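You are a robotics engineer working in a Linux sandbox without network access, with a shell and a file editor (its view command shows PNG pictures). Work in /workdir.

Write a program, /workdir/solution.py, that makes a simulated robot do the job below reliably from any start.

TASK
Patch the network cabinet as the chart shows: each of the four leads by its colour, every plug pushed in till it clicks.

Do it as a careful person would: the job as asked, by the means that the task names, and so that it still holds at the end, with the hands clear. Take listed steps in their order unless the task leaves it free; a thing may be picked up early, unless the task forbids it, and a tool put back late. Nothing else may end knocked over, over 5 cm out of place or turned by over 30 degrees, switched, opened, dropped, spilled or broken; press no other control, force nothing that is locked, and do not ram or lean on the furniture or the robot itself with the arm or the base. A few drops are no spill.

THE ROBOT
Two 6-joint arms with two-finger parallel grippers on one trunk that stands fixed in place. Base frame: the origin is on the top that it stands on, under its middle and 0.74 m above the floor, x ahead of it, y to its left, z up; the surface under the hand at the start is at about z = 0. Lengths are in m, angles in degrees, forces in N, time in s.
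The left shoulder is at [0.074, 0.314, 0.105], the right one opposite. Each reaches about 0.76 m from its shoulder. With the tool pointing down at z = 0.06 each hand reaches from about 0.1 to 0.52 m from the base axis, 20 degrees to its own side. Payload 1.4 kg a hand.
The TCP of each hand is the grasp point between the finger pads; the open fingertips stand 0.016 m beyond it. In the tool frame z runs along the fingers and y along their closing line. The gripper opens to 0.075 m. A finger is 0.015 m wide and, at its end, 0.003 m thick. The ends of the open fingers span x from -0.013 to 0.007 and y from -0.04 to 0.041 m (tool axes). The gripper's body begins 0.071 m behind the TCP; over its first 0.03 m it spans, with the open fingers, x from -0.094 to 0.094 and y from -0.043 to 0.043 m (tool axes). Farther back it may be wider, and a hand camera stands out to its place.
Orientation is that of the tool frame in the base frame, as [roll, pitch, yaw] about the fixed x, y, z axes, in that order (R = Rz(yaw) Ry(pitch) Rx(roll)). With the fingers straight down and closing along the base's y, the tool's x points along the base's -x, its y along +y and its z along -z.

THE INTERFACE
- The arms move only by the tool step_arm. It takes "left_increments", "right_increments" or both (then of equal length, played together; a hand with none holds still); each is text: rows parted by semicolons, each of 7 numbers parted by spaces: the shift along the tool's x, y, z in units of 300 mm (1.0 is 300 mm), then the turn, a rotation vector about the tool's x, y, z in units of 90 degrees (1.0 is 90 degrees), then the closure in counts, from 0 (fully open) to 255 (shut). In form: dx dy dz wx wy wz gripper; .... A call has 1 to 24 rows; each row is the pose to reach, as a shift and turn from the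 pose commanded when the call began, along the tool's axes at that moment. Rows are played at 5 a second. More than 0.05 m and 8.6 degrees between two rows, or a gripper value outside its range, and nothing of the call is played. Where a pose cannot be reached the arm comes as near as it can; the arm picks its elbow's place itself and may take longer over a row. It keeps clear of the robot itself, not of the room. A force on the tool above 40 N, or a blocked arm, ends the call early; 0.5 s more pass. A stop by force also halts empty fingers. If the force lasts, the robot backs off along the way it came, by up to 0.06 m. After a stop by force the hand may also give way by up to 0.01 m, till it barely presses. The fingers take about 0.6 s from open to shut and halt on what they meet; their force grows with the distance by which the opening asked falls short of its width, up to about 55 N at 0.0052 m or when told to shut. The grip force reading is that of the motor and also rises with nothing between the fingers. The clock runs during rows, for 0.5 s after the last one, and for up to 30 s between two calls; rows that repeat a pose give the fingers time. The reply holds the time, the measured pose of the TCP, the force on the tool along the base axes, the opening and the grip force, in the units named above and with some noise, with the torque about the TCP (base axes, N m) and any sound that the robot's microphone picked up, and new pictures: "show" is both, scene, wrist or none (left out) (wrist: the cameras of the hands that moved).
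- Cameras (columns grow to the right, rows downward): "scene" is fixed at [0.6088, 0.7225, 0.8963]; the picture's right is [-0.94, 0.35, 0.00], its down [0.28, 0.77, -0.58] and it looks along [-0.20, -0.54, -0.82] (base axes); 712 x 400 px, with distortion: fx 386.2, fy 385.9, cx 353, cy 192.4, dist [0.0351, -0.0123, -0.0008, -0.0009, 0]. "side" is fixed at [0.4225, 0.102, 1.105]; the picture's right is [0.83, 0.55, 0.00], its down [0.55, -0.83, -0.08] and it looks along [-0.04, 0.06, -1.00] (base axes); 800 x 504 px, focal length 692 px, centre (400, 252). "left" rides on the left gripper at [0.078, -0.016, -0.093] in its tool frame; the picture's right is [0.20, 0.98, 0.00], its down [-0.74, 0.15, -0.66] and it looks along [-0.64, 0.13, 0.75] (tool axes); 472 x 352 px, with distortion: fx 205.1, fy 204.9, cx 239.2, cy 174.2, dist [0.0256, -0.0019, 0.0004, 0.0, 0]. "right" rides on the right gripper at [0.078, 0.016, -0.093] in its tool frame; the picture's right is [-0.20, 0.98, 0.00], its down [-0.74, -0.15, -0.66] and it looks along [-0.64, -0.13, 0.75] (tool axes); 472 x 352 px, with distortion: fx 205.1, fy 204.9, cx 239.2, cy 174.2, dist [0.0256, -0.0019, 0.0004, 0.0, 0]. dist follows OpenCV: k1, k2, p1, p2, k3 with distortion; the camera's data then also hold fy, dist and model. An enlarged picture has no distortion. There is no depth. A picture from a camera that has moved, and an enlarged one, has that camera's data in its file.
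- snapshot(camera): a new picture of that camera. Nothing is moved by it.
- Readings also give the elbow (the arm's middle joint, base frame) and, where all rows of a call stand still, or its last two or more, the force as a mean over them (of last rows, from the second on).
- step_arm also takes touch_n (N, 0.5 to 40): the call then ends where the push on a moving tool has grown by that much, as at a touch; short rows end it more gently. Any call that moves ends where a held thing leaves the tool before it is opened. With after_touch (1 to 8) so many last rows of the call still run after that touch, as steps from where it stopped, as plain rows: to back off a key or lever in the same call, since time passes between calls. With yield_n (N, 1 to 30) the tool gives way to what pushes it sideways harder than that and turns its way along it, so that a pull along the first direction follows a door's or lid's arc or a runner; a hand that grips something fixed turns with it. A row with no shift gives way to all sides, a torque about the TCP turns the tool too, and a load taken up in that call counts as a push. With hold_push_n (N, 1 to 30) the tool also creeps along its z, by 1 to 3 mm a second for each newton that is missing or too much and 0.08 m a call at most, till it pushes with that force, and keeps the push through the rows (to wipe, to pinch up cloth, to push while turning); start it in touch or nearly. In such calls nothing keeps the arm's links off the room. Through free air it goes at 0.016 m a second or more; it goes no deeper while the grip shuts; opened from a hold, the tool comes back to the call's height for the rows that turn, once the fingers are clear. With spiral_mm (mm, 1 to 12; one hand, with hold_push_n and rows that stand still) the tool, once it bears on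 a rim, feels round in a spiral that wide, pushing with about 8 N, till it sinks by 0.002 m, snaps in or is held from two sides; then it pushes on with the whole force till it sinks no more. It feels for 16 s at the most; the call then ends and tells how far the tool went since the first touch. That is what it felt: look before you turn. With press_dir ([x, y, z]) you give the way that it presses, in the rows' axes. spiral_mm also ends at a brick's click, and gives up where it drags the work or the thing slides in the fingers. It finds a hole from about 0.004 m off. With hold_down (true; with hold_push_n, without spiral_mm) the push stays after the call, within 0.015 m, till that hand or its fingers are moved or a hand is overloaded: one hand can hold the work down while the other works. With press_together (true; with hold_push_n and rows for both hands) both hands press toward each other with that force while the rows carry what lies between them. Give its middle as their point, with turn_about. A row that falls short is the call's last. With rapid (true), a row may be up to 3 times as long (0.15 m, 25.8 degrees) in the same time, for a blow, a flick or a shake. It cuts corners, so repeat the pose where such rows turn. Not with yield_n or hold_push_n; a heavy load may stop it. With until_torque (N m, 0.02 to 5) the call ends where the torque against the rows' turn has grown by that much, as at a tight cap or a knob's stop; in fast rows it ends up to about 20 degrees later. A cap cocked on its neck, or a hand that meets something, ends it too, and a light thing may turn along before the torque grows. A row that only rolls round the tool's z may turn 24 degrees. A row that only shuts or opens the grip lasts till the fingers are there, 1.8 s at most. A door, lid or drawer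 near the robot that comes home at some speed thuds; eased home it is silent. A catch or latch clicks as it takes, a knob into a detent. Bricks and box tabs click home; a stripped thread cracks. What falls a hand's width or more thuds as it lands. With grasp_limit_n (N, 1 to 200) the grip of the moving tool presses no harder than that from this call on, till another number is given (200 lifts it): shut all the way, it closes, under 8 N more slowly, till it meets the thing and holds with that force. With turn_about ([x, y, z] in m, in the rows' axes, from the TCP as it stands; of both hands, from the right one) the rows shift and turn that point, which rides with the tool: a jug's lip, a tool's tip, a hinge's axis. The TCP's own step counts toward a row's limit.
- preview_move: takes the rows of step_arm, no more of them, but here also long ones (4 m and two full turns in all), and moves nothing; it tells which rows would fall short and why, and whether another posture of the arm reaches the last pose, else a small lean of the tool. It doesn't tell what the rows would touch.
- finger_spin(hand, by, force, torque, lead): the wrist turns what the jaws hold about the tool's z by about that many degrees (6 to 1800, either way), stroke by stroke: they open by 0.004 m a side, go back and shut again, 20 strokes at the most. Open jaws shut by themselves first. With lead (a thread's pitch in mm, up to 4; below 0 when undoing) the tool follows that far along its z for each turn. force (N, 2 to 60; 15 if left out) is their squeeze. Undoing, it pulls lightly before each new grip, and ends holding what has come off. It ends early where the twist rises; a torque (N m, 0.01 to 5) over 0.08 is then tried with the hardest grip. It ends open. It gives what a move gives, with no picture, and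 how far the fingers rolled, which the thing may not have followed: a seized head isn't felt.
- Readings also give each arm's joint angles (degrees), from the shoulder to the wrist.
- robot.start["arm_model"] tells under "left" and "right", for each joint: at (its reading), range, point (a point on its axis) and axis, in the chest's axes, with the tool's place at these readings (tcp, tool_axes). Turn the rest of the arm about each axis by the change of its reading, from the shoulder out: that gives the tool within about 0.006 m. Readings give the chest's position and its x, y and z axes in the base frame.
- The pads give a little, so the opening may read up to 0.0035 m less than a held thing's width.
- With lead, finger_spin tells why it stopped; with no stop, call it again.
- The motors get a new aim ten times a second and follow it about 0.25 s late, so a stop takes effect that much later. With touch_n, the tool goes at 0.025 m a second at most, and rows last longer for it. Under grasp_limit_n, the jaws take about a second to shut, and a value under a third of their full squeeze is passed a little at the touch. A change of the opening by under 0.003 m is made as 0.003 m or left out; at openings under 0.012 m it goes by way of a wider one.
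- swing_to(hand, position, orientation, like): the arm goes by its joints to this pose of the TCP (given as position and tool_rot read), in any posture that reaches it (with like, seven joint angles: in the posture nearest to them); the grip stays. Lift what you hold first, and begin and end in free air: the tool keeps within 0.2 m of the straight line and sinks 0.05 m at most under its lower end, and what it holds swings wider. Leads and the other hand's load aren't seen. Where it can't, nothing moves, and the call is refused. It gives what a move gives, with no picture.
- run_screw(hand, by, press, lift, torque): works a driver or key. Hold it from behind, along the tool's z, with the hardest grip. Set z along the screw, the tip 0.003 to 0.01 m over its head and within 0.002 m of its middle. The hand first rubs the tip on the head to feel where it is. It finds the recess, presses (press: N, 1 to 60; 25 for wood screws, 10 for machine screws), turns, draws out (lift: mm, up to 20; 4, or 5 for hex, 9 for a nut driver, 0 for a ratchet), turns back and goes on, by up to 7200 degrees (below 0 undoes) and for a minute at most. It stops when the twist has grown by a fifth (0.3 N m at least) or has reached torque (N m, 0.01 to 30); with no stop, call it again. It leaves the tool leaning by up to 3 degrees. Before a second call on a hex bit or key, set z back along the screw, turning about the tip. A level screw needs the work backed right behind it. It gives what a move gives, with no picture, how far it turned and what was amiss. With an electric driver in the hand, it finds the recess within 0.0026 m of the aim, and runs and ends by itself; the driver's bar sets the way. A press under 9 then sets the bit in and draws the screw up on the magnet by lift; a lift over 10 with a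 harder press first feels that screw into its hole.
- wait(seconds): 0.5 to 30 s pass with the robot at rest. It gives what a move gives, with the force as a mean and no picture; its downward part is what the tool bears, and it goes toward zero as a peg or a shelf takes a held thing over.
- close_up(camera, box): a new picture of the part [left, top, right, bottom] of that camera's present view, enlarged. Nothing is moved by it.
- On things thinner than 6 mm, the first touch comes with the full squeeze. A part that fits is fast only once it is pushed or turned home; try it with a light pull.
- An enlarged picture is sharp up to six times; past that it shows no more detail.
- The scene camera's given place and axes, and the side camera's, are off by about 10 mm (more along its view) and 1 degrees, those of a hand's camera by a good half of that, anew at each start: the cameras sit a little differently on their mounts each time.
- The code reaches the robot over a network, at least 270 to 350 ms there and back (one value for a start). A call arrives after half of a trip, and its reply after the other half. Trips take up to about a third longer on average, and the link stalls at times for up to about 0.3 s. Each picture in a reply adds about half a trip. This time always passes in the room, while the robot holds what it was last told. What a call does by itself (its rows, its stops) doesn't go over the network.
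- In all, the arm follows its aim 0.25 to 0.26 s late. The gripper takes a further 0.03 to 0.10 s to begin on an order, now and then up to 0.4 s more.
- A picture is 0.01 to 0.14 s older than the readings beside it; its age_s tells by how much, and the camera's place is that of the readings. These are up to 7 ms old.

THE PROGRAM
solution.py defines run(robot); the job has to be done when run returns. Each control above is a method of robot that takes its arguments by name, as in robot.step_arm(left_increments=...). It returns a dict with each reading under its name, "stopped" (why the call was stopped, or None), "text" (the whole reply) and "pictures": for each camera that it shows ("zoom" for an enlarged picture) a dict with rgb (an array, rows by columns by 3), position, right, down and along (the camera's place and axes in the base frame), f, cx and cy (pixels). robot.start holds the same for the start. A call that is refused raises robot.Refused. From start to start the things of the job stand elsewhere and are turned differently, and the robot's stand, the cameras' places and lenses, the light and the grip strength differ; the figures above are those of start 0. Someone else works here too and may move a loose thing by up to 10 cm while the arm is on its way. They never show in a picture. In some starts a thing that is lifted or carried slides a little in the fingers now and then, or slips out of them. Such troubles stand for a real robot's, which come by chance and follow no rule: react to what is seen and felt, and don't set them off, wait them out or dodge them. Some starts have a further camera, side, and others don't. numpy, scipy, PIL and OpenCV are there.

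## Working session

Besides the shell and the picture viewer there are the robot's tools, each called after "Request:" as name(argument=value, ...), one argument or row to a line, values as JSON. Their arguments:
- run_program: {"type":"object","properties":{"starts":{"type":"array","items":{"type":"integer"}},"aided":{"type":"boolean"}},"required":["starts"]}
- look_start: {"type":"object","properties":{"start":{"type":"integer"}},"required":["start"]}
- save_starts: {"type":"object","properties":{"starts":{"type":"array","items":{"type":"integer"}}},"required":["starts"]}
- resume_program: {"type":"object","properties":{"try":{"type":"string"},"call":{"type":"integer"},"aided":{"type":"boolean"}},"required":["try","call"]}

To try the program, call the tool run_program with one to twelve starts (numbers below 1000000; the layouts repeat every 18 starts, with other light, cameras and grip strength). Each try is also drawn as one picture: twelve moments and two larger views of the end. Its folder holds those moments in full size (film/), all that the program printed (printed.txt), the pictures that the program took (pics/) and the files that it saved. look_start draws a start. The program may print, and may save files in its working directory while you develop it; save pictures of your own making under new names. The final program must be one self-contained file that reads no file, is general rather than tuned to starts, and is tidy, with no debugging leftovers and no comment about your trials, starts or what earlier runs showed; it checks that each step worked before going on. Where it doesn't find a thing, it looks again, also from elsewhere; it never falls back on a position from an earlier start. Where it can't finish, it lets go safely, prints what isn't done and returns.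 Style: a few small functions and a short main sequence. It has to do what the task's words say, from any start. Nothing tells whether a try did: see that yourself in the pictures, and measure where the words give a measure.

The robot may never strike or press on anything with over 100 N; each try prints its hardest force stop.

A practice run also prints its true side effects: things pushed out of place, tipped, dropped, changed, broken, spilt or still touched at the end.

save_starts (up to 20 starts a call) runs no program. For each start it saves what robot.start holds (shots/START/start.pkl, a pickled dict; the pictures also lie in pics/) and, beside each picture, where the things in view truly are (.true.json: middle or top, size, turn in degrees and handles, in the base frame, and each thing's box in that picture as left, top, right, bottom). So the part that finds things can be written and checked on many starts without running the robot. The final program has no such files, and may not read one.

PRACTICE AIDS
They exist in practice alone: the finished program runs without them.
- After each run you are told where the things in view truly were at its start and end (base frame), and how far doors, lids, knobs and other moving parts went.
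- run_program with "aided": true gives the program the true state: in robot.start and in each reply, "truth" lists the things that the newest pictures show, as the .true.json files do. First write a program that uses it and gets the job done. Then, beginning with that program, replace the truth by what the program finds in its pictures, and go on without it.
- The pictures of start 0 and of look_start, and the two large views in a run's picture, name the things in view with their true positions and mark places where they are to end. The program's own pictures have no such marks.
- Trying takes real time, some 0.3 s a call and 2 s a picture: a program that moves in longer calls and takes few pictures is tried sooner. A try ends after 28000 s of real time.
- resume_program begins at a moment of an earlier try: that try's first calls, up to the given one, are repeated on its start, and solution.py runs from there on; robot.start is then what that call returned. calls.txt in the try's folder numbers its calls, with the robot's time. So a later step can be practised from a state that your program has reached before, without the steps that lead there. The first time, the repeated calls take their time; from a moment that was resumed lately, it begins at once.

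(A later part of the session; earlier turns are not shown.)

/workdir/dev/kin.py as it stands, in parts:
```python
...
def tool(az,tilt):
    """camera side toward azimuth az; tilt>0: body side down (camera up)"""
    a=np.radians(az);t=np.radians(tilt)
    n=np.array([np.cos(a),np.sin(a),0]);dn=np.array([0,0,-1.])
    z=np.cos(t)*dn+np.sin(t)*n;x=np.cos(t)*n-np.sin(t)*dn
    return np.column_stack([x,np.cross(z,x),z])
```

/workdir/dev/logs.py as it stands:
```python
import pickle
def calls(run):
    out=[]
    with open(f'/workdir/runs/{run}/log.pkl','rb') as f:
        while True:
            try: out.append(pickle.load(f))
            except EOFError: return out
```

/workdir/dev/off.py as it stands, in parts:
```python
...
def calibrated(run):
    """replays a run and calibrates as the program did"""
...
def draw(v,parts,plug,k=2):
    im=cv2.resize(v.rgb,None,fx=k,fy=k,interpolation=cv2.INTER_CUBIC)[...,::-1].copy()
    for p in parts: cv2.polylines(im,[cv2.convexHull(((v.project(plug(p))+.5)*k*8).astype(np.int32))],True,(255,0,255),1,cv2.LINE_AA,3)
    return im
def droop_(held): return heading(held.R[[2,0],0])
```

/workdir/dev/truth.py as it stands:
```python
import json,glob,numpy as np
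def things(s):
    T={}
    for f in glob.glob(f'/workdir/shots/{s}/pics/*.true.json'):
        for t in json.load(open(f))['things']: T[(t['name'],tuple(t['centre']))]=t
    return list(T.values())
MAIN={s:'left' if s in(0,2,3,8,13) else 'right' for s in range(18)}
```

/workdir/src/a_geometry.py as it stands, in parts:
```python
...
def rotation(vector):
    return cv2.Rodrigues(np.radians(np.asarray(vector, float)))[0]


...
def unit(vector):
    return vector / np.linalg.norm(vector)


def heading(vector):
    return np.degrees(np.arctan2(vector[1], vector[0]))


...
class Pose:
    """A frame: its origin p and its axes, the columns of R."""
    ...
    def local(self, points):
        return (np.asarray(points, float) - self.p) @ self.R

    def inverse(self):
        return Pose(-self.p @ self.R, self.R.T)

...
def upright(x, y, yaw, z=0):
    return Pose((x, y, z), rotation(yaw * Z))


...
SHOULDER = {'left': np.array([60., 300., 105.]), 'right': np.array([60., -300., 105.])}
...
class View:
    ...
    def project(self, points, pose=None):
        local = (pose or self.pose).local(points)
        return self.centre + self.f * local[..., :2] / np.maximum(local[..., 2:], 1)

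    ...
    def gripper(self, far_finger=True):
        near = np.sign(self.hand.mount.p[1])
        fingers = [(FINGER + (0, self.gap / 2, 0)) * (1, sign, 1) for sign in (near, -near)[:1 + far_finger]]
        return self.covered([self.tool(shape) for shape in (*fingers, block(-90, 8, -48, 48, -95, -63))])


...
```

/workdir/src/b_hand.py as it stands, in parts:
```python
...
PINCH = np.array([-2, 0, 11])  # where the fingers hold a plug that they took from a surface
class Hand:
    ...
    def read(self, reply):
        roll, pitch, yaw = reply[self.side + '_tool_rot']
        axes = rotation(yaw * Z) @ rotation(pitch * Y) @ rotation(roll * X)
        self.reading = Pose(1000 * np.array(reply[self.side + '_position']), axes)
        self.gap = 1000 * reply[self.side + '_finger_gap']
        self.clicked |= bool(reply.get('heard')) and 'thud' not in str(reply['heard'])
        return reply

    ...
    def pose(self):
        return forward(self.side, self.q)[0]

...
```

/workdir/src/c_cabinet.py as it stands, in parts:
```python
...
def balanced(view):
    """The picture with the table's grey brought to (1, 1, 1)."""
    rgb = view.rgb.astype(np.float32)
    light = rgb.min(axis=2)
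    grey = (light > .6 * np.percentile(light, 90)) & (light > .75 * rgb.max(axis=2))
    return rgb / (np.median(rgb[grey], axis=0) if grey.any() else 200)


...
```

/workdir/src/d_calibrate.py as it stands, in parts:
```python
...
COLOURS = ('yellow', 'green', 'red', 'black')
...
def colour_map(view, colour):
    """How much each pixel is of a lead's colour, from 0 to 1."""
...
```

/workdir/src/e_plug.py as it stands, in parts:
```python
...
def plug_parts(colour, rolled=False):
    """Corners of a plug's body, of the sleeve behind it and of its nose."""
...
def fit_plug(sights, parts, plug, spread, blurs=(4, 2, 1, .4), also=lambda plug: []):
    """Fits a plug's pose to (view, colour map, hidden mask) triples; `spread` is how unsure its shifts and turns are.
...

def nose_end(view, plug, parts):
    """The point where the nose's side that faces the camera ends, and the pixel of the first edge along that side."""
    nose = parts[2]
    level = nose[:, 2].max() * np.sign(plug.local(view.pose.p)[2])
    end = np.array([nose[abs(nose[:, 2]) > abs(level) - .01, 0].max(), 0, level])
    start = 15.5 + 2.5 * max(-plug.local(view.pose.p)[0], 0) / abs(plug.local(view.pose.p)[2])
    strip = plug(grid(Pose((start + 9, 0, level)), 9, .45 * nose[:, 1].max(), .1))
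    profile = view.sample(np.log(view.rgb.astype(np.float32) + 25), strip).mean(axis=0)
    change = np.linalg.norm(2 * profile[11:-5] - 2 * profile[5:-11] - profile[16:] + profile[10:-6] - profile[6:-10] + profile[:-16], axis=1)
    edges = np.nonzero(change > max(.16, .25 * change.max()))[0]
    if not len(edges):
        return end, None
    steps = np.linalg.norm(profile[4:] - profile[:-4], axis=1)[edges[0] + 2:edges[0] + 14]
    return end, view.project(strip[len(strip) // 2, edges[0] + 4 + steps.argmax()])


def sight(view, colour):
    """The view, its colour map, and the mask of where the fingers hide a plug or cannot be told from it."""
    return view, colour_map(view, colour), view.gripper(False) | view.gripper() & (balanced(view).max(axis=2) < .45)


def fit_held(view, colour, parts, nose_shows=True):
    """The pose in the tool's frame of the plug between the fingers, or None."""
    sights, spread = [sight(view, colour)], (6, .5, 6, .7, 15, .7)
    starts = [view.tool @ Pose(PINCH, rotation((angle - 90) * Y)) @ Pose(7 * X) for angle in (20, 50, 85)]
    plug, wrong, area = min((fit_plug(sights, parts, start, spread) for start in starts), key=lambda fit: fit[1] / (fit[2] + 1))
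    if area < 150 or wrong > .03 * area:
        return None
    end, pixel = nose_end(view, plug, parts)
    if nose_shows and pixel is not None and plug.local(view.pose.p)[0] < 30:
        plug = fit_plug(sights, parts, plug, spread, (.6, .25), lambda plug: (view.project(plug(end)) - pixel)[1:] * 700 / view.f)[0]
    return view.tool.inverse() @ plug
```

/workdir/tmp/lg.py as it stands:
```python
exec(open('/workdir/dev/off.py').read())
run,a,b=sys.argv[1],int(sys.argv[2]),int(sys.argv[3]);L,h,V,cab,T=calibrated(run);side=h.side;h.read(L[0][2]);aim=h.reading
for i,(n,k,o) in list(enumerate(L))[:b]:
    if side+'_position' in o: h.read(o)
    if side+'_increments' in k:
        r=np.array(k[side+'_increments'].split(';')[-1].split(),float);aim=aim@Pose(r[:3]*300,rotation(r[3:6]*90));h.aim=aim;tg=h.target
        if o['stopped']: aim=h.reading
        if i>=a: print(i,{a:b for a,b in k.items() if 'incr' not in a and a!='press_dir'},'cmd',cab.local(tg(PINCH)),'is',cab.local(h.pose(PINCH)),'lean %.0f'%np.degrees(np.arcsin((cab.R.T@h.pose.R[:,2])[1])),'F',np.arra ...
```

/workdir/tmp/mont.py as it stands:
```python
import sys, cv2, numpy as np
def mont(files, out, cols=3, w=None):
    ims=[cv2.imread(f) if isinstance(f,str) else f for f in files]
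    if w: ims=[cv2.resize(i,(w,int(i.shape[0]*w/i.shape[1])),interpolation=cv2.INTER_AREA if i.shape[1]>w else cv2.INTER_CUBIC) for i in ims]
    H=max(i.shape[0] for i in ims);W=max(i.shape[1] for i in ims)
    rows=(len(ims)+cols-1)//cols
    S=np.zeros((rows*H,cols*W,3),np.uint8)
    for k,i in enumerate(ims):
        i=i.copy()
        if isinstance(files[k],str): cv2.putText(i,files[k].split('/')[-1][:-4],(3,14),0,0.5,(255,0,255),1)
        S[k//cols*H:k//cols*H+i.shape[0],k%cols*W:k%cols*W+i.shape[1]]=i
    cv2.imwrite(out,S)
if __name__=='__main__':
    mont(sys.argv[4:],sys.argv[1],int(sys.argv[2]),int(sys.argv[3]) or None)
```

View /workdir/tmp/m.png

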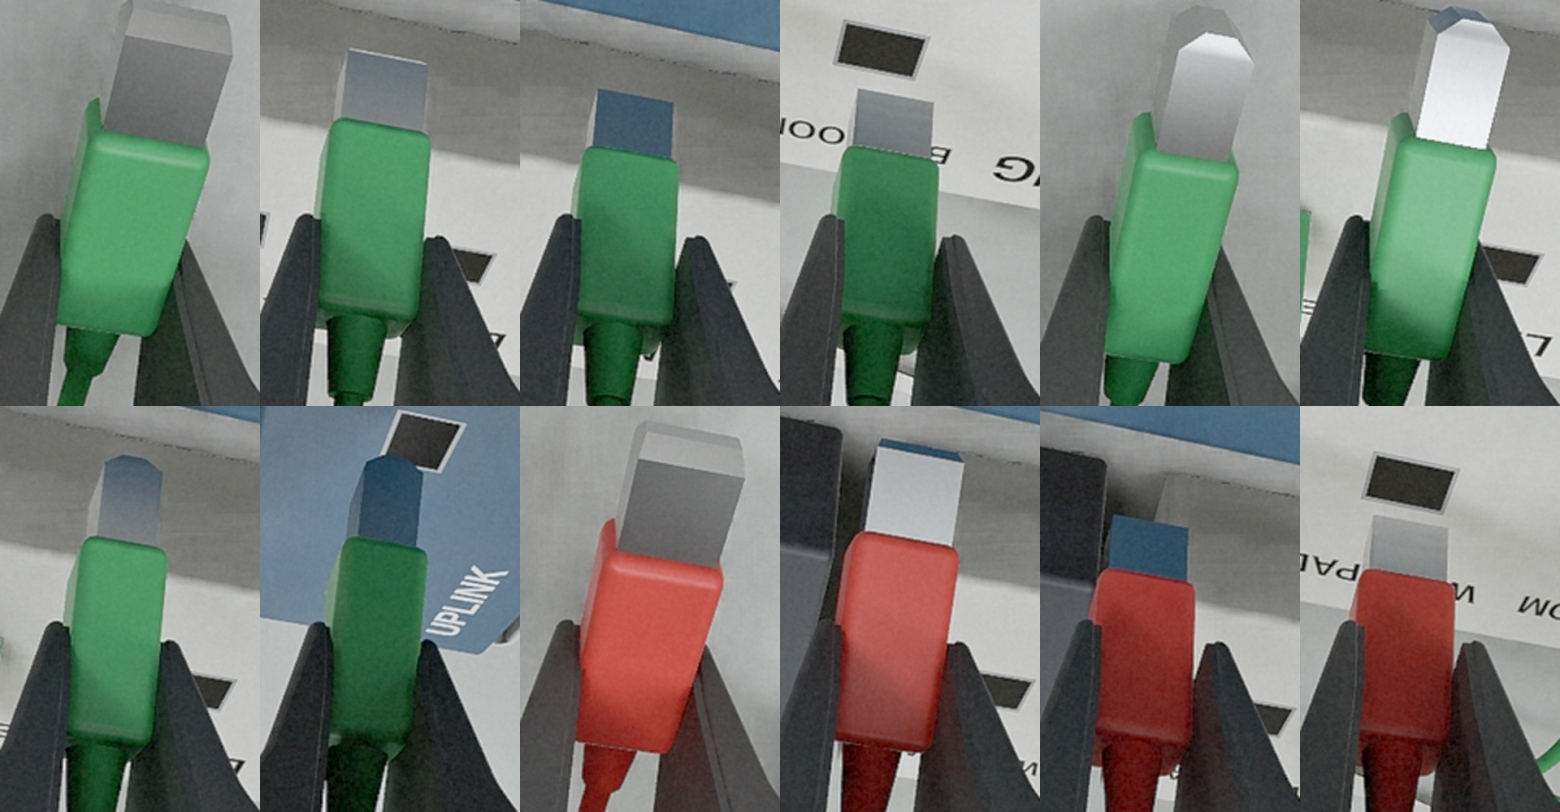

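```bash
cd /workdir; python3 - <<'E'
s=open('src/e_plug.py').read()
i=s.index('def nose_end');
s=s[:i]+'''def sight(view, colour):
    """The view, its colour map, and the mask of where a plug is hidden or cannot be told from the fingers."""
    light = cv2.blur(balanced(view).max(axis=2), (3, 3))
    return view, colour_map(view, colour), view.gripper(False) | view.gripper() & (light < .45) | (light < .17) & (colour != 'black')


def edge_strength(view, shades, point, across):
    """How sharp a step the picture has at the line from point - across to point + across."""
    line = view.project(np.linspace(point - across, point + across, 24))
    normal = unit(line[-1] - line[0])[::-1] * (1, -1) * view.f / 550
    pixels = (line + np.array([-3, -1, 1, 3])[:, None, None] * normal).astype(np.float32)
    a, b, c, d = cv2.remap(shades, pixels[..., 0], pixels[..., 1], cv2.INTER_LINEAR).mean(axis=1)
    return max(np.linalg.norm(c - b) - min(np.linalg.norm(b - a), np.linalg.norm(d - c)), 0)


def tilted_to_edges(view, plug, parts, span):
    """The plug's pose, turned about its upper front edge until its upper rear edge and its nose's end fit the picture."""
    body, _, nose = parts
    top, nose_top = body[:, 2].max() - .3, nose[:, 2].max()
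    end = nose[nose[:, 2] > nose_top - .01]
    edges = ((-13.7, 0, top), body[:, 1].max() - 2), ((end[:, 0].max(), 0, nose_top), max(end[:, 1].max() - 1, 1))
    hinge, shades = Pose((13.7, 0, top)), np.log(view.rgb.astype(np.float32) + 15)
    poses = [plug @ hinge @ Pose(R=rotation(turn * Y)) @ hinge.inverse() for turn in np.arange(-span, span + .1, .5)]
    strengths = np.array([[edge_strength(view, shades, pose(point), half * pose.R[:, 1]) for point, half in edges] for pose in poses])
    scores = cv2.GaussianBlur(strengths / (strengths.max(axis=0) + .1), (1, 0), 0, sigmaY=3).sum(axis=1)
    return poses[scores.argmax()]


def fit_held(view, colour, parts):
    """The pose in the tool's frame of the plug between the fingers, or None."""
    sights, spread = [sight(view, colour)], np.array([6, .5, 6, .7, 15, .7])
    starts = [view.tool @ Pose(PINCH, rotation((angle - 90) * Y)) @ Pose(7 * X) for angle in (20, 50, 85)]
    plug, wrong, area = min((fit_plug(sights, parts, start, spread) for start in starts), key=lambda fit: fit[1] / (fit[2] + 1))
    if area < 100 or wrong > .04 * area:
        return None
    if plug.local(view.pose.p)[0] < 10:
        for span in (20, 6):
            plug = fit_plug(sights, parts, tilted_to_edges(view, plug, parts, span), spread * (1, 1, 1, 1, .01, 1), (.6, .3))[0]
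    return view.tool.inverse() @ plug
'''
open('src/e_plug.py','w').write(s)
E
cat > tmp/t9.py <<'E'
exec(open('/workdir/dev/off.py').read())
import time
def held_views(run):
    L,h,V,cab,T=calibrated(run);M=cab@T.inverse();out=[]
    for v in V:
        if 500<v.f<1300 and 9<v.gap<16 and v.truth:
            ts=[(np.linalg.norm(M(np.array(t['centre'])*1e3)-v.tool(PINCH)),t) for t in v.truth if t['name'].endswith(' plug')]
            if not ts: continue
            d,t=min(ts,key=lambda e:e[0])
            px=v.project(v.tool((0,0,20)))
            if d>25 or np.linalg.norm(px-v.size/2)>90: continue
            lean=np.degrees(np.arcsin(-unit(v.tool.R[:,0]*(1,1,0))@v.tool.R[:,2]))
            out.append((v,t['name'].split()[0],lean+t['tilt'],t['tilt'],v.tool.local(M(np.array(t['centre'])*1e3))))
    return out
if __name__=='__main__':
  ims=[]
  for run in sys.argv[1:]:
    for v,col,true,tilt,c in held_views(run):
        if v.f>700: continue
        parts=plug_parts(col,col!='black' and (11<v.gap<13.2));t=time.time()
        d=fit_held(v,col,parts)
        if d is None: print(run,v.index,col,'%.0f'%true,None);continue
        print(run,v.index,col,'%.0f (tilt %d)'%(true,tilt),'%.1f'%droop_(d),(d(1.5*X)-c)[::2],'%.1fs'%(time.time()-t));im=draw(v,parts,v.tool@d)
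        if true<60: ims.append(im[40:600,330:660])
  mont(ims[:16],'tmp/m.png',8,200)
E
python3 tmp/t9.py 019_start2 017_start2 015_start5 015_start2
```

```text
019_start2 38 green 90 (tilt 90) 89.2 [-3.5 -1.3] 0.7s
019_start2 47 green 33 (tilt 19) 6.8 [2.8 0.4] 1.0s
019_start2 53 green 23 (tilt 9) -1.5 [1.1 2.8] 1.0s
019_start2 57 green 25 (tilt 1) -1.7 [0.9 2.6] 0.8s
019_start2 87 green 84 (tilt 84) 80.6 [-1.4  1. ] 0.8s
019_start2 95 green 76 (tilt 62) 72.5 [-2.7  3.3] 0.6s
019_start2 100 green 36 (tilt 21) 20.5 [-1.6  5.2] 0.8s
019_start2 104 green 37 (tilt 1) 18.5 [-5.   7.3] 0.8s
019_start2 117 red 90 (tilt 90) 88.9 [3.9 1.1] 0.9s
019_start2 124 red 50 (tilt 36) 25.9 [ 1.4 -0.9] 1.5s
019_start2 130 red 20 (tilt 6) 10.6 [ 3.1 -2.2] 0.7s
019_start2 134 red 21 (tilt 1) 13.4 [1.2 0.3] 0.8s
017_start2 40 green 90 (tilt 90) 90.3 [-0.9 -1.9] 0.4s
017_start2 51 green 22 (tilt 9) 47.6 [-0.2  0.8] 0.9s
017_start2 55 green 22 (tilt 10) 4.4 [ 3.  -0.5] 0.9s
017_start2 65 green 16 (tilt 4) 5.0 [1.8 0.6] 0.7s
017_start2 84 red 90 (tilt 90) 90.7 [ 3.3 -0.5] 0.4s
017_start2 92 red 74 (tilt 62) 76.5 [ 1.4 -0.5] 0.5s
017_start2 98 red 74 (tilt 25) 73.0 [-1.7 -0.8] 0.4s
017_start2 108 red 74 (tilt 19) 73.1 [ 0.6 -1.3] 0.4s
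015_start5 46 green 90 (tilt 90) 89.4 [-1.7 -1.7] 1.1s
015_start5 55 green 46 (tilt 31) 43.0 [-3.9  5.4] 1.1s
015_start5 61 green 47 (tilt 1) 40.6 [-5.1  4.7] 0.9s
015_start5 67 green 47 (tilt 1) 47.7 [-4.1  4.4] 0.8s
015_start5 70 green 58 (tilt 6) 50.0 [-2.3  4.5] 0.8s
015_start2 42 green 90 (tilt 90) 89.3 [-2.3 -0.7] 0.5s
015_start2 51 green 45 (tilt 30) 70.9 [-0.   5.3] 0.9s
015_start2 65 green 57 (tilt 6) 54.1 [0. 1.] 0.8s
015_start2 85 green 111 (tilt 109) 112.0 [-9.  -1.2] 0.7s
015_start2 94 green 110 (tilt 95) 111.4 [ 1.5 -0.3] 0.7s
```

```bash
cd /workdir; cat > tmp/t11.py <<'E'
exec(open('/workdir/tmp/t9.py').read().split("if __name__")[0])
ims=[]
for run,idx in (('019_start2',(47,53,57,100,104,124,130,134)),):
  for v,col,true,tilt,c in held_views(run):
    if v.index not in idx: continue
    parts=plug_parts(col,col!='black' and (11<v.gap<13.2));s=[sight(v,col)]
    p=v.tool@Pose(c,rotation((true-90)*Y))@Pose(-1.5*X);p,e,a=fit_plug(s,parts,p,(6,.5,6,.7,.1,.7))
    im=draw(v,parts,p);im=(255*(im/255.)**.6).astype(np.uint8);top=parts[0][:,2].max()-.3
    for x,z in((-13.7,top),(13.7,top),(25.5,parts[2][:,2].max())):
        for y in(-3,3): cv2.circle(im,tuple((2*v.project(p((x,y,z)))+1).astype(int)),2,(0,255,255),-1)
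    hid=cv2.resize(s[0][2].astype(np.uint8),None,fx=2,fy=2)>0;im[hid,0]=150
    ims.append(im[60:560,350:650]);print(v.index,'%.0f'%true,'%.1f/%d'%(e,a),v.tool.local(p(1.5*X)),c)
mont(ims,'tmp/m.png',4,330)
E
python3 tmp/t11.py
```

```text
47 33 0.6/573 [-2.1  0.9 26.2] [-1.1  1.  22.3]
53 23 0.5/508 [-7.3  1.1 28.4] [-5.3  1.6 24.9]
57 25 0.4/479 [-7.3  1.  28.3] [-4.8  1.1 24.6]
100 36 0.9/474 [-2.9  1.2 23.5] [-0.9  0.9 18.7]
104 37 9.7/345 [ 3.4 -1.7 10.5] [ 2.1 -4.6 17.6]
124 50 2.9/553 [ 0.8 -0.1 18.7] [-0.2  0.2 19.8]
130 20 1.2/470 [-6.8  0.1 23.1] [-8.  -0.2 23.2]
134 21 0.6/459 [-8.   0.7 25. ] [-7.5  0.5 22.8]
```

View /workdir/tmp/m.png

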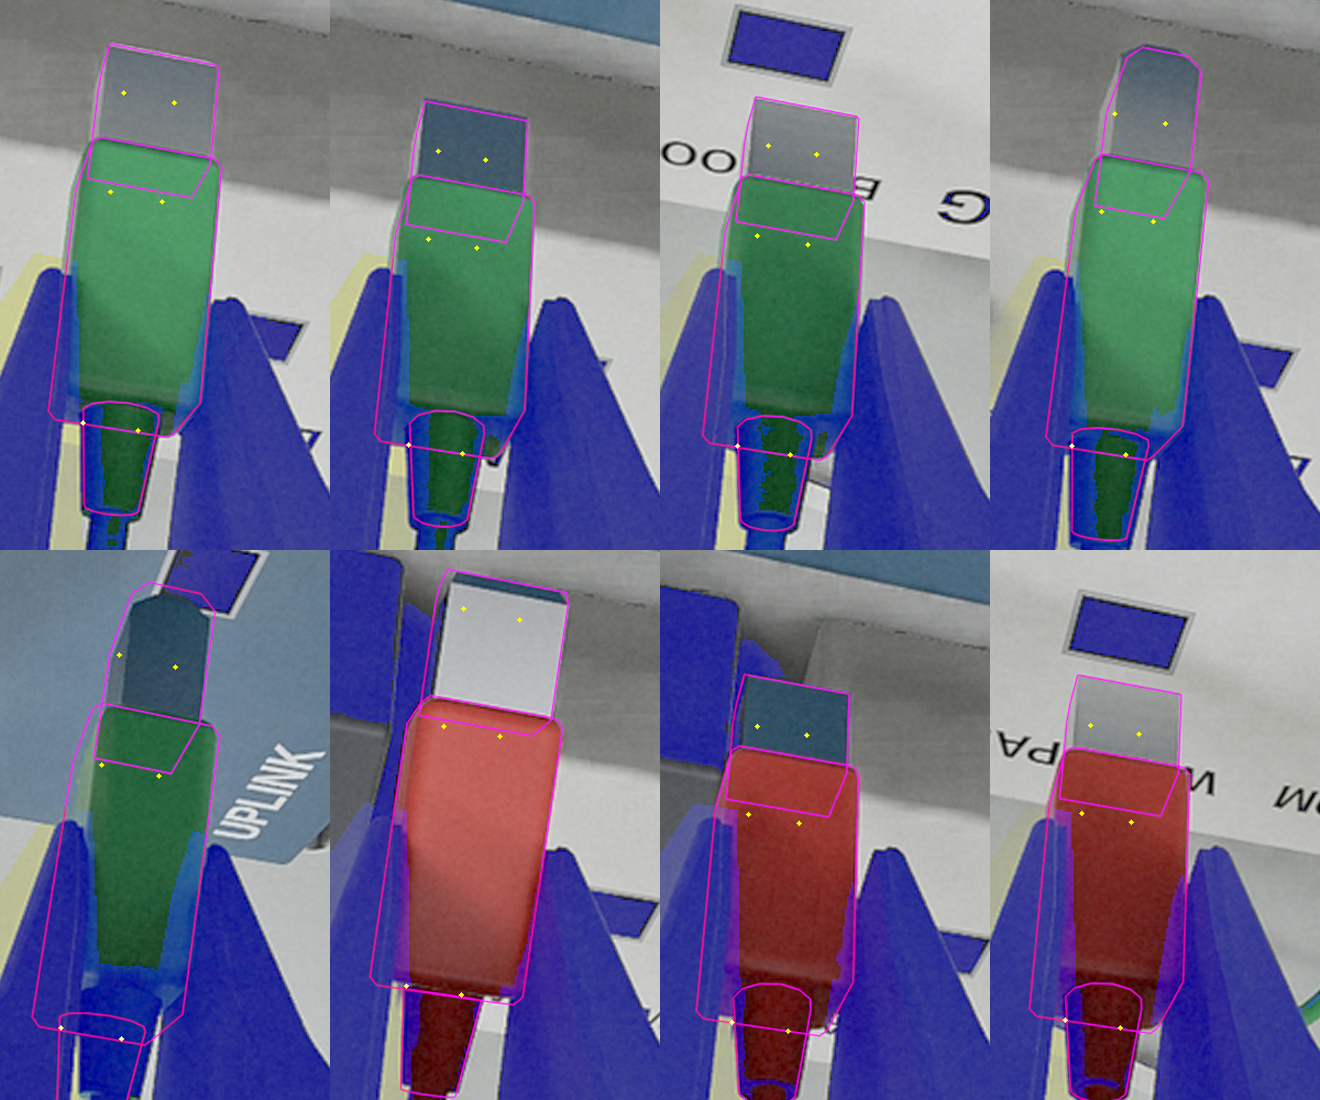

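```bash
cd /workdir; python3 - <<'E'
s=open('src/e_plug.py').read()
a=s.index("    body, _, nose = parts\n");b=s.index("    poses = [plug @ hinge")
s=s[:a]+'''    body, _, nose = parts
    up = np.sign(plug.local(view.pose.p)[2])
    top, end = up * (body[:, 2].max() - .3), nose[nose[:, 2] > nose[:, 2].max() - .01].max(axis=0)
    edges = ((-13.7, 0, top), body[:, 1].max() - 2), (end * (1, 0, up), max(end[1] - 1, 1))
    hinge, shades = Pose((13.7, 0, top)), np.log(view.rgb.astype(np.float32) + 15)
'''+s[b:]
s=s.replace("    return poses[scores.argmax()]","    if DEBUG: print(' ', [(round(droop_(view.tool.inverse() @ poses[i])), round(float(strengths[i, k]), 2)) for k, i in enumerate(strengths.argmax(axis=0))], end='')\n    return poses[scores.argmax()]")
open('src/e_plug.py','w').write(s)
E
sed -i 's/^import time$/import time\nDEBUG=1/' tmp/t9.py; python3 tmp/t9.py 019_start2 017_start2 015_start5 015_start2 | grep -v "tilt 90"
```

```text
  [(35, 0.7), (34, 0.97)]  [(33, 0.72), (34, 1.0)]019_start2 47 green 33 (tilt 19) 34.2 [-1.   3.9] 0.9s
  [(24, 0.72), (24, 0.77)]  [(24, 0.73), (25, 0.77)]019_start2 53 green 23 (tilt 9) 24.9 [-1.7  2.8] 0.8s
  [(25, 0.64), (25, 1.0)]  [(25, 0.66), (25, 1.01)]019_start2 57 green 25 (tilt 1) 25.2 [-2.3  3.3] 0.7s
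019_start2 87 green 84 (tilt 84) 80.6 [-1.4  1. ] 0.8s
019_start2 95 green 76 (tilt 62) 72.5 [-2.7  3.3] 0.6s
  [(37, 0.72), (37, 0.65)]  [(38, 0.75), (38, 0.66)]019_start2 100 green 36 (tilt 21) 38.4 [-2.6  6. ] 0.7s
  [(31, 0.22), (38, 0.25)]  [(32, 0.22), (39, 0.26)]019_start2 104 green 37 (tilt 1) 31.5 [-5.9  7.5] 0.8s
  [(40, 0.78), (47, 2.18)]  [(65, 0.52), (60, 1.11)]019_start2 124 red 50 (tilt 36) 67.5 [ 2.3 -1.1] 1.1s
  [(20, 0.72), (21, 0.26)]  [(20, 0.68), (20, 0.25)]019_start2 130 red 20 (tilt 6) 20.6 [0.6 0.8] 0.9s
  [(20, 0.61), (32, 0.48)]  [(21, 0.67), (21, 0.45)]019_start2 134 red 21 (tilt 1) 21.4 [-0.8  2.7] 0.7s
  [(22, 0.3), (19, 0.27)]  [(23, 0.68), (19, 0.38)]017_start2 51 green 22 (tilt 9) 22.1 [-0.9  1.9] 1.1s
  [(21, 0.54), (21, 0.33)]  [(22, 0.54), (23, 1.3)]017_start2 55 green 22 (tilt 10) 22.9 [-1.4  3.7] 0.9s
  [(15, 0.45), (-5, 2.8)]  [(-9, 0.04), (-4, 2.79)]017_start2 65 green 16 (tilt 4) -4.5 [3.2 0.4] 0.7s
017_start2 92 red 74 (tilt 62) 76.5 [ 1.4 -0.5] 0.4s
017_start2 98 red 74 (tilt 25) 73.0 [-1.7 -0.8] 0.4s
017_start2 108 red 74 (tilt 19) 73.1 [ 0.6 -1.3] 0.4s
  [(64, 0.72), (49, 1.15)]  [(58, 0.76), (61, 0.55)]015_start5 55 green 46 (tilt 31) 59.9 [-2.8  4.7] 1.0s
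  [(63, 0.53), (61, 0.47)]  [(64, 0.55), (67, 0.44)]015_start5 61 green 47 (tilt 1) 64.5 [-4.1  5.1] 0.9s
  [(42, 0.44), (61, 2.1)]  [(64, 0.43), (63, 2.09)]015_start5 67 green 47 (tilt 1) 64.2 [-3.3  5.1] 0.9s
  [(51, 0.27), (63, 0.59)]  [(64, 0.21), (66, 0.58)]015_start5 70 green 58 (tilt 6) 66.0 [-2.4  7. ] 0.9s
  [(62, 0.71), (47, 0.57)]  [(66, 0.75), (63, 0.04)]015_start2 51 green 45 (tilt 30) 66.4 [-0.7  5.8] 1.0s
  [(44, 1.09), (58, 0.63)]  [(51, 0.64), (60, 0.62)]015_start2 65 green 57 (tilt 6) 61.1 [-0.1  2.2] 0.9s
015_start2 85 green 111 (tilt 109) 112.0 [-9.  -1.2] 0.7s
015_start2 94 green 110 (tilt 95) 111.4 [ 1.5 -0.3] 0.8s
```

```bash
cd /workdir; python3 - <<'E'
s=open('src/e_plug.py').read()
a=s.index("    scores = cv2.GaussianBlur(strengths");b=s.index("def fit_held")
s=s[:a]+'''    return poses[cv2.GaussianBlur(np.tanh(strengths / .5) @ [[1], [.7]], (1, 0), 0, sigmaY=3).argmax()]


def droop(pose):
    """The angle of a plug in the tool's frame, from the fingers' direction toward the camera's side."""
    return heading(pose.R[[2, 0], 0])


'''+s[b:]
a=s.index("    if plug.local(view.pose.p)[0] < 10:")
s=s[:a]+'''    rough = view.tool.inverse() @ plug
    if droop(rough) > 65:
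        return rough
    for span in (22, 6):
        plug = fit_plug(sights, parts, tilted_to_edges(view, plug, parts, span), spread * (1, 1, 1, 1, .01, 1), (.6, .3))[0]
    fine = view.tool.inverse() @ plug
    return fine if droop(fine) < 44 or droop(rough) < 40 else rough
'''
open('src/e_plug.py','w').write(s)
E
python3 tmp/t9.py 019_start2 017_start2 015_start5 015_start2 | grep -v "tilt 90" | awk '{print $2,$3,$4,$7}' | tr '\n' ';'
cat > tmp/t12.py <<'E'
exec(open('/workdir/dev/off.py').read())
from truth import *
for s in range(18):
    T=things(s);c=[t for t in T if t['name']=='network cabinet'][0];C=upright(c['centre'][0]*1e3,c['centre'][1]*1e3,c['yaw']);sh=SHOULDER[MAIN[s]]
    o=[]
    for col in ('green','yellow','red','black'):
        for t in T:
            if t['name']==col+' plug':
                p=np.array(t['centre'])*1e3;o.append('%s%d,%d'%(col[0],*C.local(p)[:2]))
    print(s,MAIN[s][0],'sh',C.local(sh)[:2].astype(int),' '.join(o))
E
python3 tmp/t12.py
```

```text
47 green 33 34.2;53 green 23 24.9;57 green 25 25.2;87 green 84 80.6;95 green 76 72.5;100 green 36 38.4;104 green 37 45.0;124 red 50 51.9;130 red 20 20.6;134 red 21 21.4;51 green 22 23.1;55 green 22 22.9;65 green 16 -4.5;92 red 74 76.5;98 red 74 73.0;108 red 74 73.1;55 green 46 48.0;61 green 47 51.1;67 green 47 49.2;70 green 58 51.0;51 green 45 47.4;65 green 57 57.1;85 green 111 112.0;94 green 110 111.4;0 l sh [ 130 -338] g-392,-157 g-348,-155 y-284,-143 y-241,-154 r206,-140 r250,-138 b324,47 b364,67
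1 r sh [ -55 -192] g-361,-183 g-327,-155 y-237,-115 y-199,-93 r220,12 r264,19 b217,-131 b259,-119
2 l sh [  40 -369] g-319,-89 g-276,-97 y-248,74 y-205,66 r196,-116 r240,-116 b298,-154 b341,-164
3 l sh [ 163 -317] g-262,-17 g-222,-36 y-224,-118 y-182,-130 r257,-74 r299,-65 b335,62 b377,48
4 r sh [ 168 -186] g-359,-59 g-316,-65 y-229,-136 y-185,-139 r256,56 r297,71 b281,-70 b312,-39
5 r sh [ -61 -400] g-321,-181 g-293,-145 y-140,-236 r205,56 r249,61 b223,-141 b265,-129
6 r sh [-137 -253] g-349,35 g-306,42 y-227,57 y-187,76 r198,-40 r236,-18 b316,-120 b360,-120
7 r sh [ -78 -356] g-396,-66 g-352,-68 y-236,-46 y-192,-37 r79,-179 r118,-159 b303,72 b337,46
8 l sh [ 125 -337] g-379,-123 g-337,-111 y-253,3 y-211,-10 r198,-109 r243,-109 b260,-183 b303,-194
9 r sh [  64 -411] g-282,-186 g-240,-174 y-80,-263 y-39,-250 r198,-164 r240,-154 b302,-54 b343,-38
10 r sh [  33 -346] g-281,-160 g-244,-138 y-132,-287 y-97,-260 r182,135 r225,145 b331,33 b374,43
11 r sh [ -68 -282] g-241,-162 g-210,-132 y-284,50 y-240,49 r254,-18 r297,-4 b328,-69 b372,-66
12 r sh [-131 -319] g-274,-80 g-231,-90 y-243,73 y-200,82 r212,37 r246,64 b269,-44 b313,-42
13 l sh [  39 -311] g-304,-170 g-270,-196 y-185,-168 y-143,-144 r169,-145 r212,-155 b290,27 b333,33
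14 r sh [  83 -334] g-364,-103 g-327,-79 y-223,-157 y-180,-149 r259,38 r286,73 b296,-20 b333,3
15 r sh [ -50 -268] g-318,-53 g-277,-70 y-207,-190 y-167,-172 r170,-224 r213,-216 b310,39 b346,14
16 r sh [ -54 -400] g-348,-40 g-305,-48 y-255,-200 y-215,-181 r262,-50 r299,-26 b207,-149 b251,-144
17 r sh [  16 -196] g-390,-99 g-352,-78 y-276,-83 y-234,-93 r212,-95 r253,-109 b291,-19 b332,-2
```

```bash
cd /workdir; cat > tmp/t13.py <<'E'
exec(open('/workdir/dev/off.py').read())
best={}
for r in sorted(glob.glob('runs/01*/log.pkl')):
    LL=calls(r.split('/')[1]);cs=[]
    for e in LL:
        o=e[2];T=o.get('truth') or []
        cs+=[t['centre'] for t in T if t['name']=='network cabinet']
        for col in COLOURS:
            p=[np.array(t['centre'])*1e3 for t in T if t['name']==col+' plug']
            if len(p)==2: best[col]=max(best.get(col,0),np.linalg.norm(p[0]-p[1]))
    if cs and np.ptp(cs,axis=0).max()>.0015: print(r,np.ptp(cs,axis=0)*1e3)
print(best)
print(LL[0][2]['truth'][:3])
E
python3 tmp/t13.py; P=runs/019_start2/pics; python3 tmp/mont.py tmp/m.png 2 640 $P/000_side.png $P/089_zoom.png $P/131_side.png $P/095_zoom.png
```

```text
Traceback (most recent call last):
  File "/workdir/tmp/t13.py", line 6, in <module>
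    o=e[2];T=o.get('truth') or []
             ^^^^^
AttributeError: 'tuple' object has no attribute 'get'
```

View /workdir/tmp/m.png

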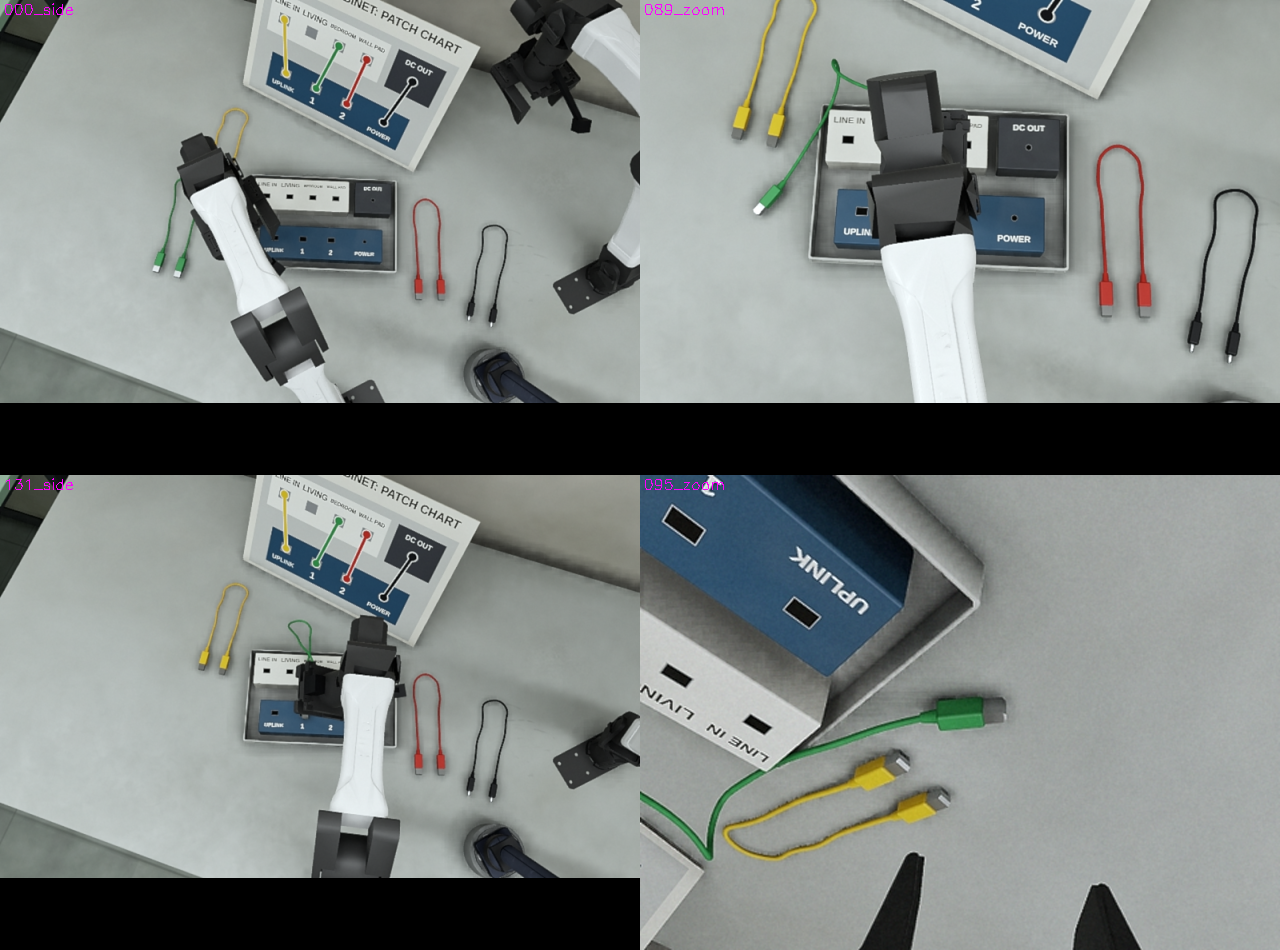

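```bash
cd /workdir; sed -i 's/o=e\[2\];T=o.get/o=e[2] if isinstance(e[2],dict) else {};T=o.get/' tmp/t13.py; python3 tmp/t13.py; tail -45 src/e_plug.py; python3 - <<'E'
import sys;sys.path[:0]=['/workdir/dev']
from logs import calls
L=calls('019_start2')
for n,k,o in L:
    if 'spiral_mm' in k: print({a:b for a,b in o.items() if a not in('text','pictures','truth') and not a.startswith(('right','chest'))})
E
```

```text
{'yellow': np.float64(48.76474136094644), 'green': np.float64(218.97260102579042), 'red': np.float64(169.9235122047564), 'black': np.float64(44.384682042344295)}
[{'name': 'yellow lead', 'centre': [0.659, 0.252, 0.003], 'corners': [[0.696, 0.193, 0.002], [0.721, 0.224, 0.002], [0.607, 0.322, 0.006], [0.58, 0.288, 0.006]], 'top_z': 0.006}, {'name': 'yellow plug', 'centre': [0.589, 0.337, 0.006], 'size': [0.014, 0.012, 0.051], 'yaw': -129.0, 'tilt': 90, 'foot_top_z': [0.0, 0.012]}, {'name': 'yellow plug', 'centre': [0.561, 0.303, 0.006], 'size': [0.014, 0.012, 0.051], 'yaw': -129.0, 'tilt': 90, 'foot_top_z': [0.0, 0.012]}]
    """The view, its colour map, and the mask of where a plug is hidden or cannot be told from the fingers."""
    light = cv2.blur(balanced(view).max(axis=2), (3, 3))
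    return view, colour_map(view, colour), view.gripper(False) | view.gripper() & (light < .45) | (light < .17) & (colour != 'black')


def edge_strength(view, shades, point, across):
    """How sharp a step the picture has at the line from point - across to point + across."""
    line = view.project(np.linspace(point - across, point + across, 24))
    normal = unit(line[-1] - line[0])[::-1] * (1, -1) * view.f / 550
    pixels = (line + np.array([-3, -1, 1, 3])[:, None, None] * normal).astype(np.float32)
    a, b, c, d = cv2.remap(shades, pixels[..., 0], pixels[..., 1], cv2.INTER_LINEAR).mean(axis=1)
    return max(np.linalg.norm(c - b) - min(np.linalg.norm(b - a), np.linalg.norm(d - c)), 0)


def tilted_to_edges(view, plug, parts, span):
    """The plug's pose, turned about its upper front edge until its upper rear edge and its nose's end fit the picture."""
    body, _, nose = parts
    up = np.sign(plug.local(view.pose.p)[2])
    top, end = up * (body[:, 2].max() - .3), nose[nose[:, 2] > nose[:, 2].max() - .01].max(axis=0)
    edges = ((-13.7, 0, top), body[:, 1].max() - 2), (end * (1, 0, up), max(end[1] - 1, 1))
    hinge, shades = Pose((13.7, 0, top)), np.log(view.rgb.astype(np.float32) + 15)
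    poses = [plug @ hinge @ Pose(R=rotation(turn * Y)) @ hinge.inverse() for turn in np.arange(-span, span + .1, .5)]
    strengths = np.array([[edge_strength(view, shades, pose(point), half * pose.R[:, 1]) for point, half in edges] for pose in poses])
    return poses[cv2.GaussianBlur(np.tanh(strengths / .5) @ [[1], [.7]], (1, 0), 0, sigmaY=3).argmax()]


def droop(pose):
    """The angle of a plug in the tool's frame, from the fingers' direction toward the camera's side."""
    return heading(pose.R[[2, 0], 0])


def fit_held(view, colour, parts):
    """The pose in the tool's frame of the plug between the fingers, or None."""
    sights, spread = [sight(view, colour)], np.array([6, .5, 6, .7, 15, .7])
    starts = [view.tool @ Pose(PINCH, rotation((angle - 90) * Y)) @ Pose(7 * X) for angle in (20, 50, 85)]
    plug, wrong, area = min((fit_plug(sights, parts, start, spread) for start in starts), key=lambda fit: fit[1] / (fit[2] + 1))
    if area < 100 or wrong > .04 * area:
        return None
    rough = view.tool.inverse() @ plug
    if droop(rough) > 65:
        return rough
    for span in (22, 6):
        plug = fit_plug(sights, parts, tilted_to_edges(view, plug, parts, span), spread * (1, 1, 1, 1, .01, 1), (.6, .3))[0]
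    fine = view.tool.inverse() @ plug
    return fine if droop(fine) < 44 or droop(rough) < 40 else rough
{'stopped': 'stopped in row 10 (left hand): it sank and bears again, or is held from two sides; the commanded pose is now the measured one', 'time': 109.0, 'left_position': [0.4465, 0.1494, 0.0848], 'left_tool_rot': [177.5, 32.2, 147.1], 'left_contact_force': [-1.4, 0.5, 10.1], 'left_mean force': [-2.3, 1.08, 10.15], 'left_ft_torque': [0.1, 0.05, 0.0], 'left_finger_gap': 0.0134, 'left_grip_force': 57.7, 'left_joint angles': [20.8, 12.5, 0.0, 103.0, 32.5, 86.0, -10.2], 'left_elbow': [0.132, 0.2731, 0.363], "left joints allow a turn about the tool's z of": [110.0, -130.0], 'the left tool went since the first touch': [0.0018, 0.0001, -0.0066], 'heard': 'snap', 'stopped in row 10 (left hand)': 'it sank and bears again, or is held from two sides; the commanded pose is now the measured one'}
{'stopped': 'stopped in row 10 (left hand): it sank and bears again, or is held from two sides; the commanded pose is now the measured one', 'time': 236.4, 'left_position': [0.4107, 0.1096, 0.0928], 'left_tool_rot': [174.4, 46.8, 145.4], 'left_contact_force': [-8.9, 5.3, 10.3], 'left_mean force': [-3.43, 1.97, 9.72], 'left_ft_torque': [0.06, 0.14, -0.01], 'left_finger_gap': 0.0134, 'left_grip_force': 57.4, 'left_joint angles': [29.7, -1.3, 0.0, 123.6, 10.7, 92.0, -3.4], 'left_elbow': [0.072, 0.2931, 0.369], "left joints allow a turn about the tool's z of": [120.0, -120.0], 'the left tool went since the first touch': [-0.0048, 0.0014, -0.0057], 'stopped in row 10 (left hand)': 'it sank and bears again, or is held from two sides; the commanded pose is now the measured one'}
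```

```bash
cd /workdir; python3 tmp/lg.py 019_start2 48 53;  python3 tmp/lg.py 019_start2 88 101; sed -n '41,48p;91,97p' runs/019_start2/calls.txt | cut -c1-150
```

```text
49 {} cmd [-39.4   8.4  90.7] is [-39.    7.5  92.1] lean 12 F [-0.2  0.1  0.6] 14.3  
50 {} cmd [-39.8   9.2  89.3] is [-39.9   7.8  89.9] lean 12 F [ 0.8 -5.6 -2.7] 14.3  
51 {} cmd [-39.2 -10.8  75.1] is [-39.4 -10.3  74.6] lean 14 F [ 0.3  0.4 -0.7] 14.3  
52 {} cmd [-39.2  -9.7  90. ] is [-39.3 -10.   89.1] lean 14 F [-0.2 -1.  -1.6] 14.3  
89 {} cmd [-39.5  29.4  73.6] is [-40.7  27.6  74.2] lean 34 F [-0.   0.9  0.5] 11.8  
90 {} cmd [-38.4  31.1  73. ] is [-39.3  28.   72.2] lean 34 F [ 0.4 -4.5 -0.8] 11.8  
91 {} cmd [-38.6  32.5  74.4] is [-40.1  31.3  74. ] lean 34 F [ 0.8 -4.  -1.7] 11.8  
92 {} cmd [-38.1  30.5  74. ] is [-38.4  29.8  72.9] lean 34 F [-1.5  3.5  1.3] 11.8  
93 {} cmd [-39.1   1.1  73.2] is [-38.2   2.1  73.2] lean 14 F [ 0.2 -2.5 -1.5] 11.8  
94 {} cmd [-39.1   2.3  88.1] is [-37.9   2.6  85.9] lean 14 F [-0.5 -0.1 -1.9] 11.8  
97 {} cmd [-38.8  26.8  75. ] is [-38.3  26.3  75.5] lean 25 F [-0.5  0.1  1.9] 11.8  
98 {} cmd [-39.3  -2.2  65.6] is [-38.8  -1.   65. ] lean 15 F [ 0.7 -3.6 -2.3] 11.8  
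99 {} cmd [-39.3  -0.7  84.2] is [-38.2  -0.2  82.7] lean 15 F [-1.8  3.8  0. ] 11.8  
41 65.9 s step_arm
42 66.9 s step_arm
43 67.9 s step_arm
44 68.9 s step_arm
45 74.5 s step_arm
46 76.7 s step_arm
47 77.0 s close_up
48 78.1 s close_up
91 141.7 s step_arm
92 142.7 s step_arm
93 148.3 s step_arm
94 149.9 s step_arm
95 150.2 s close_up
96 151.0 s close_up
97 152.8 s step_arm
```

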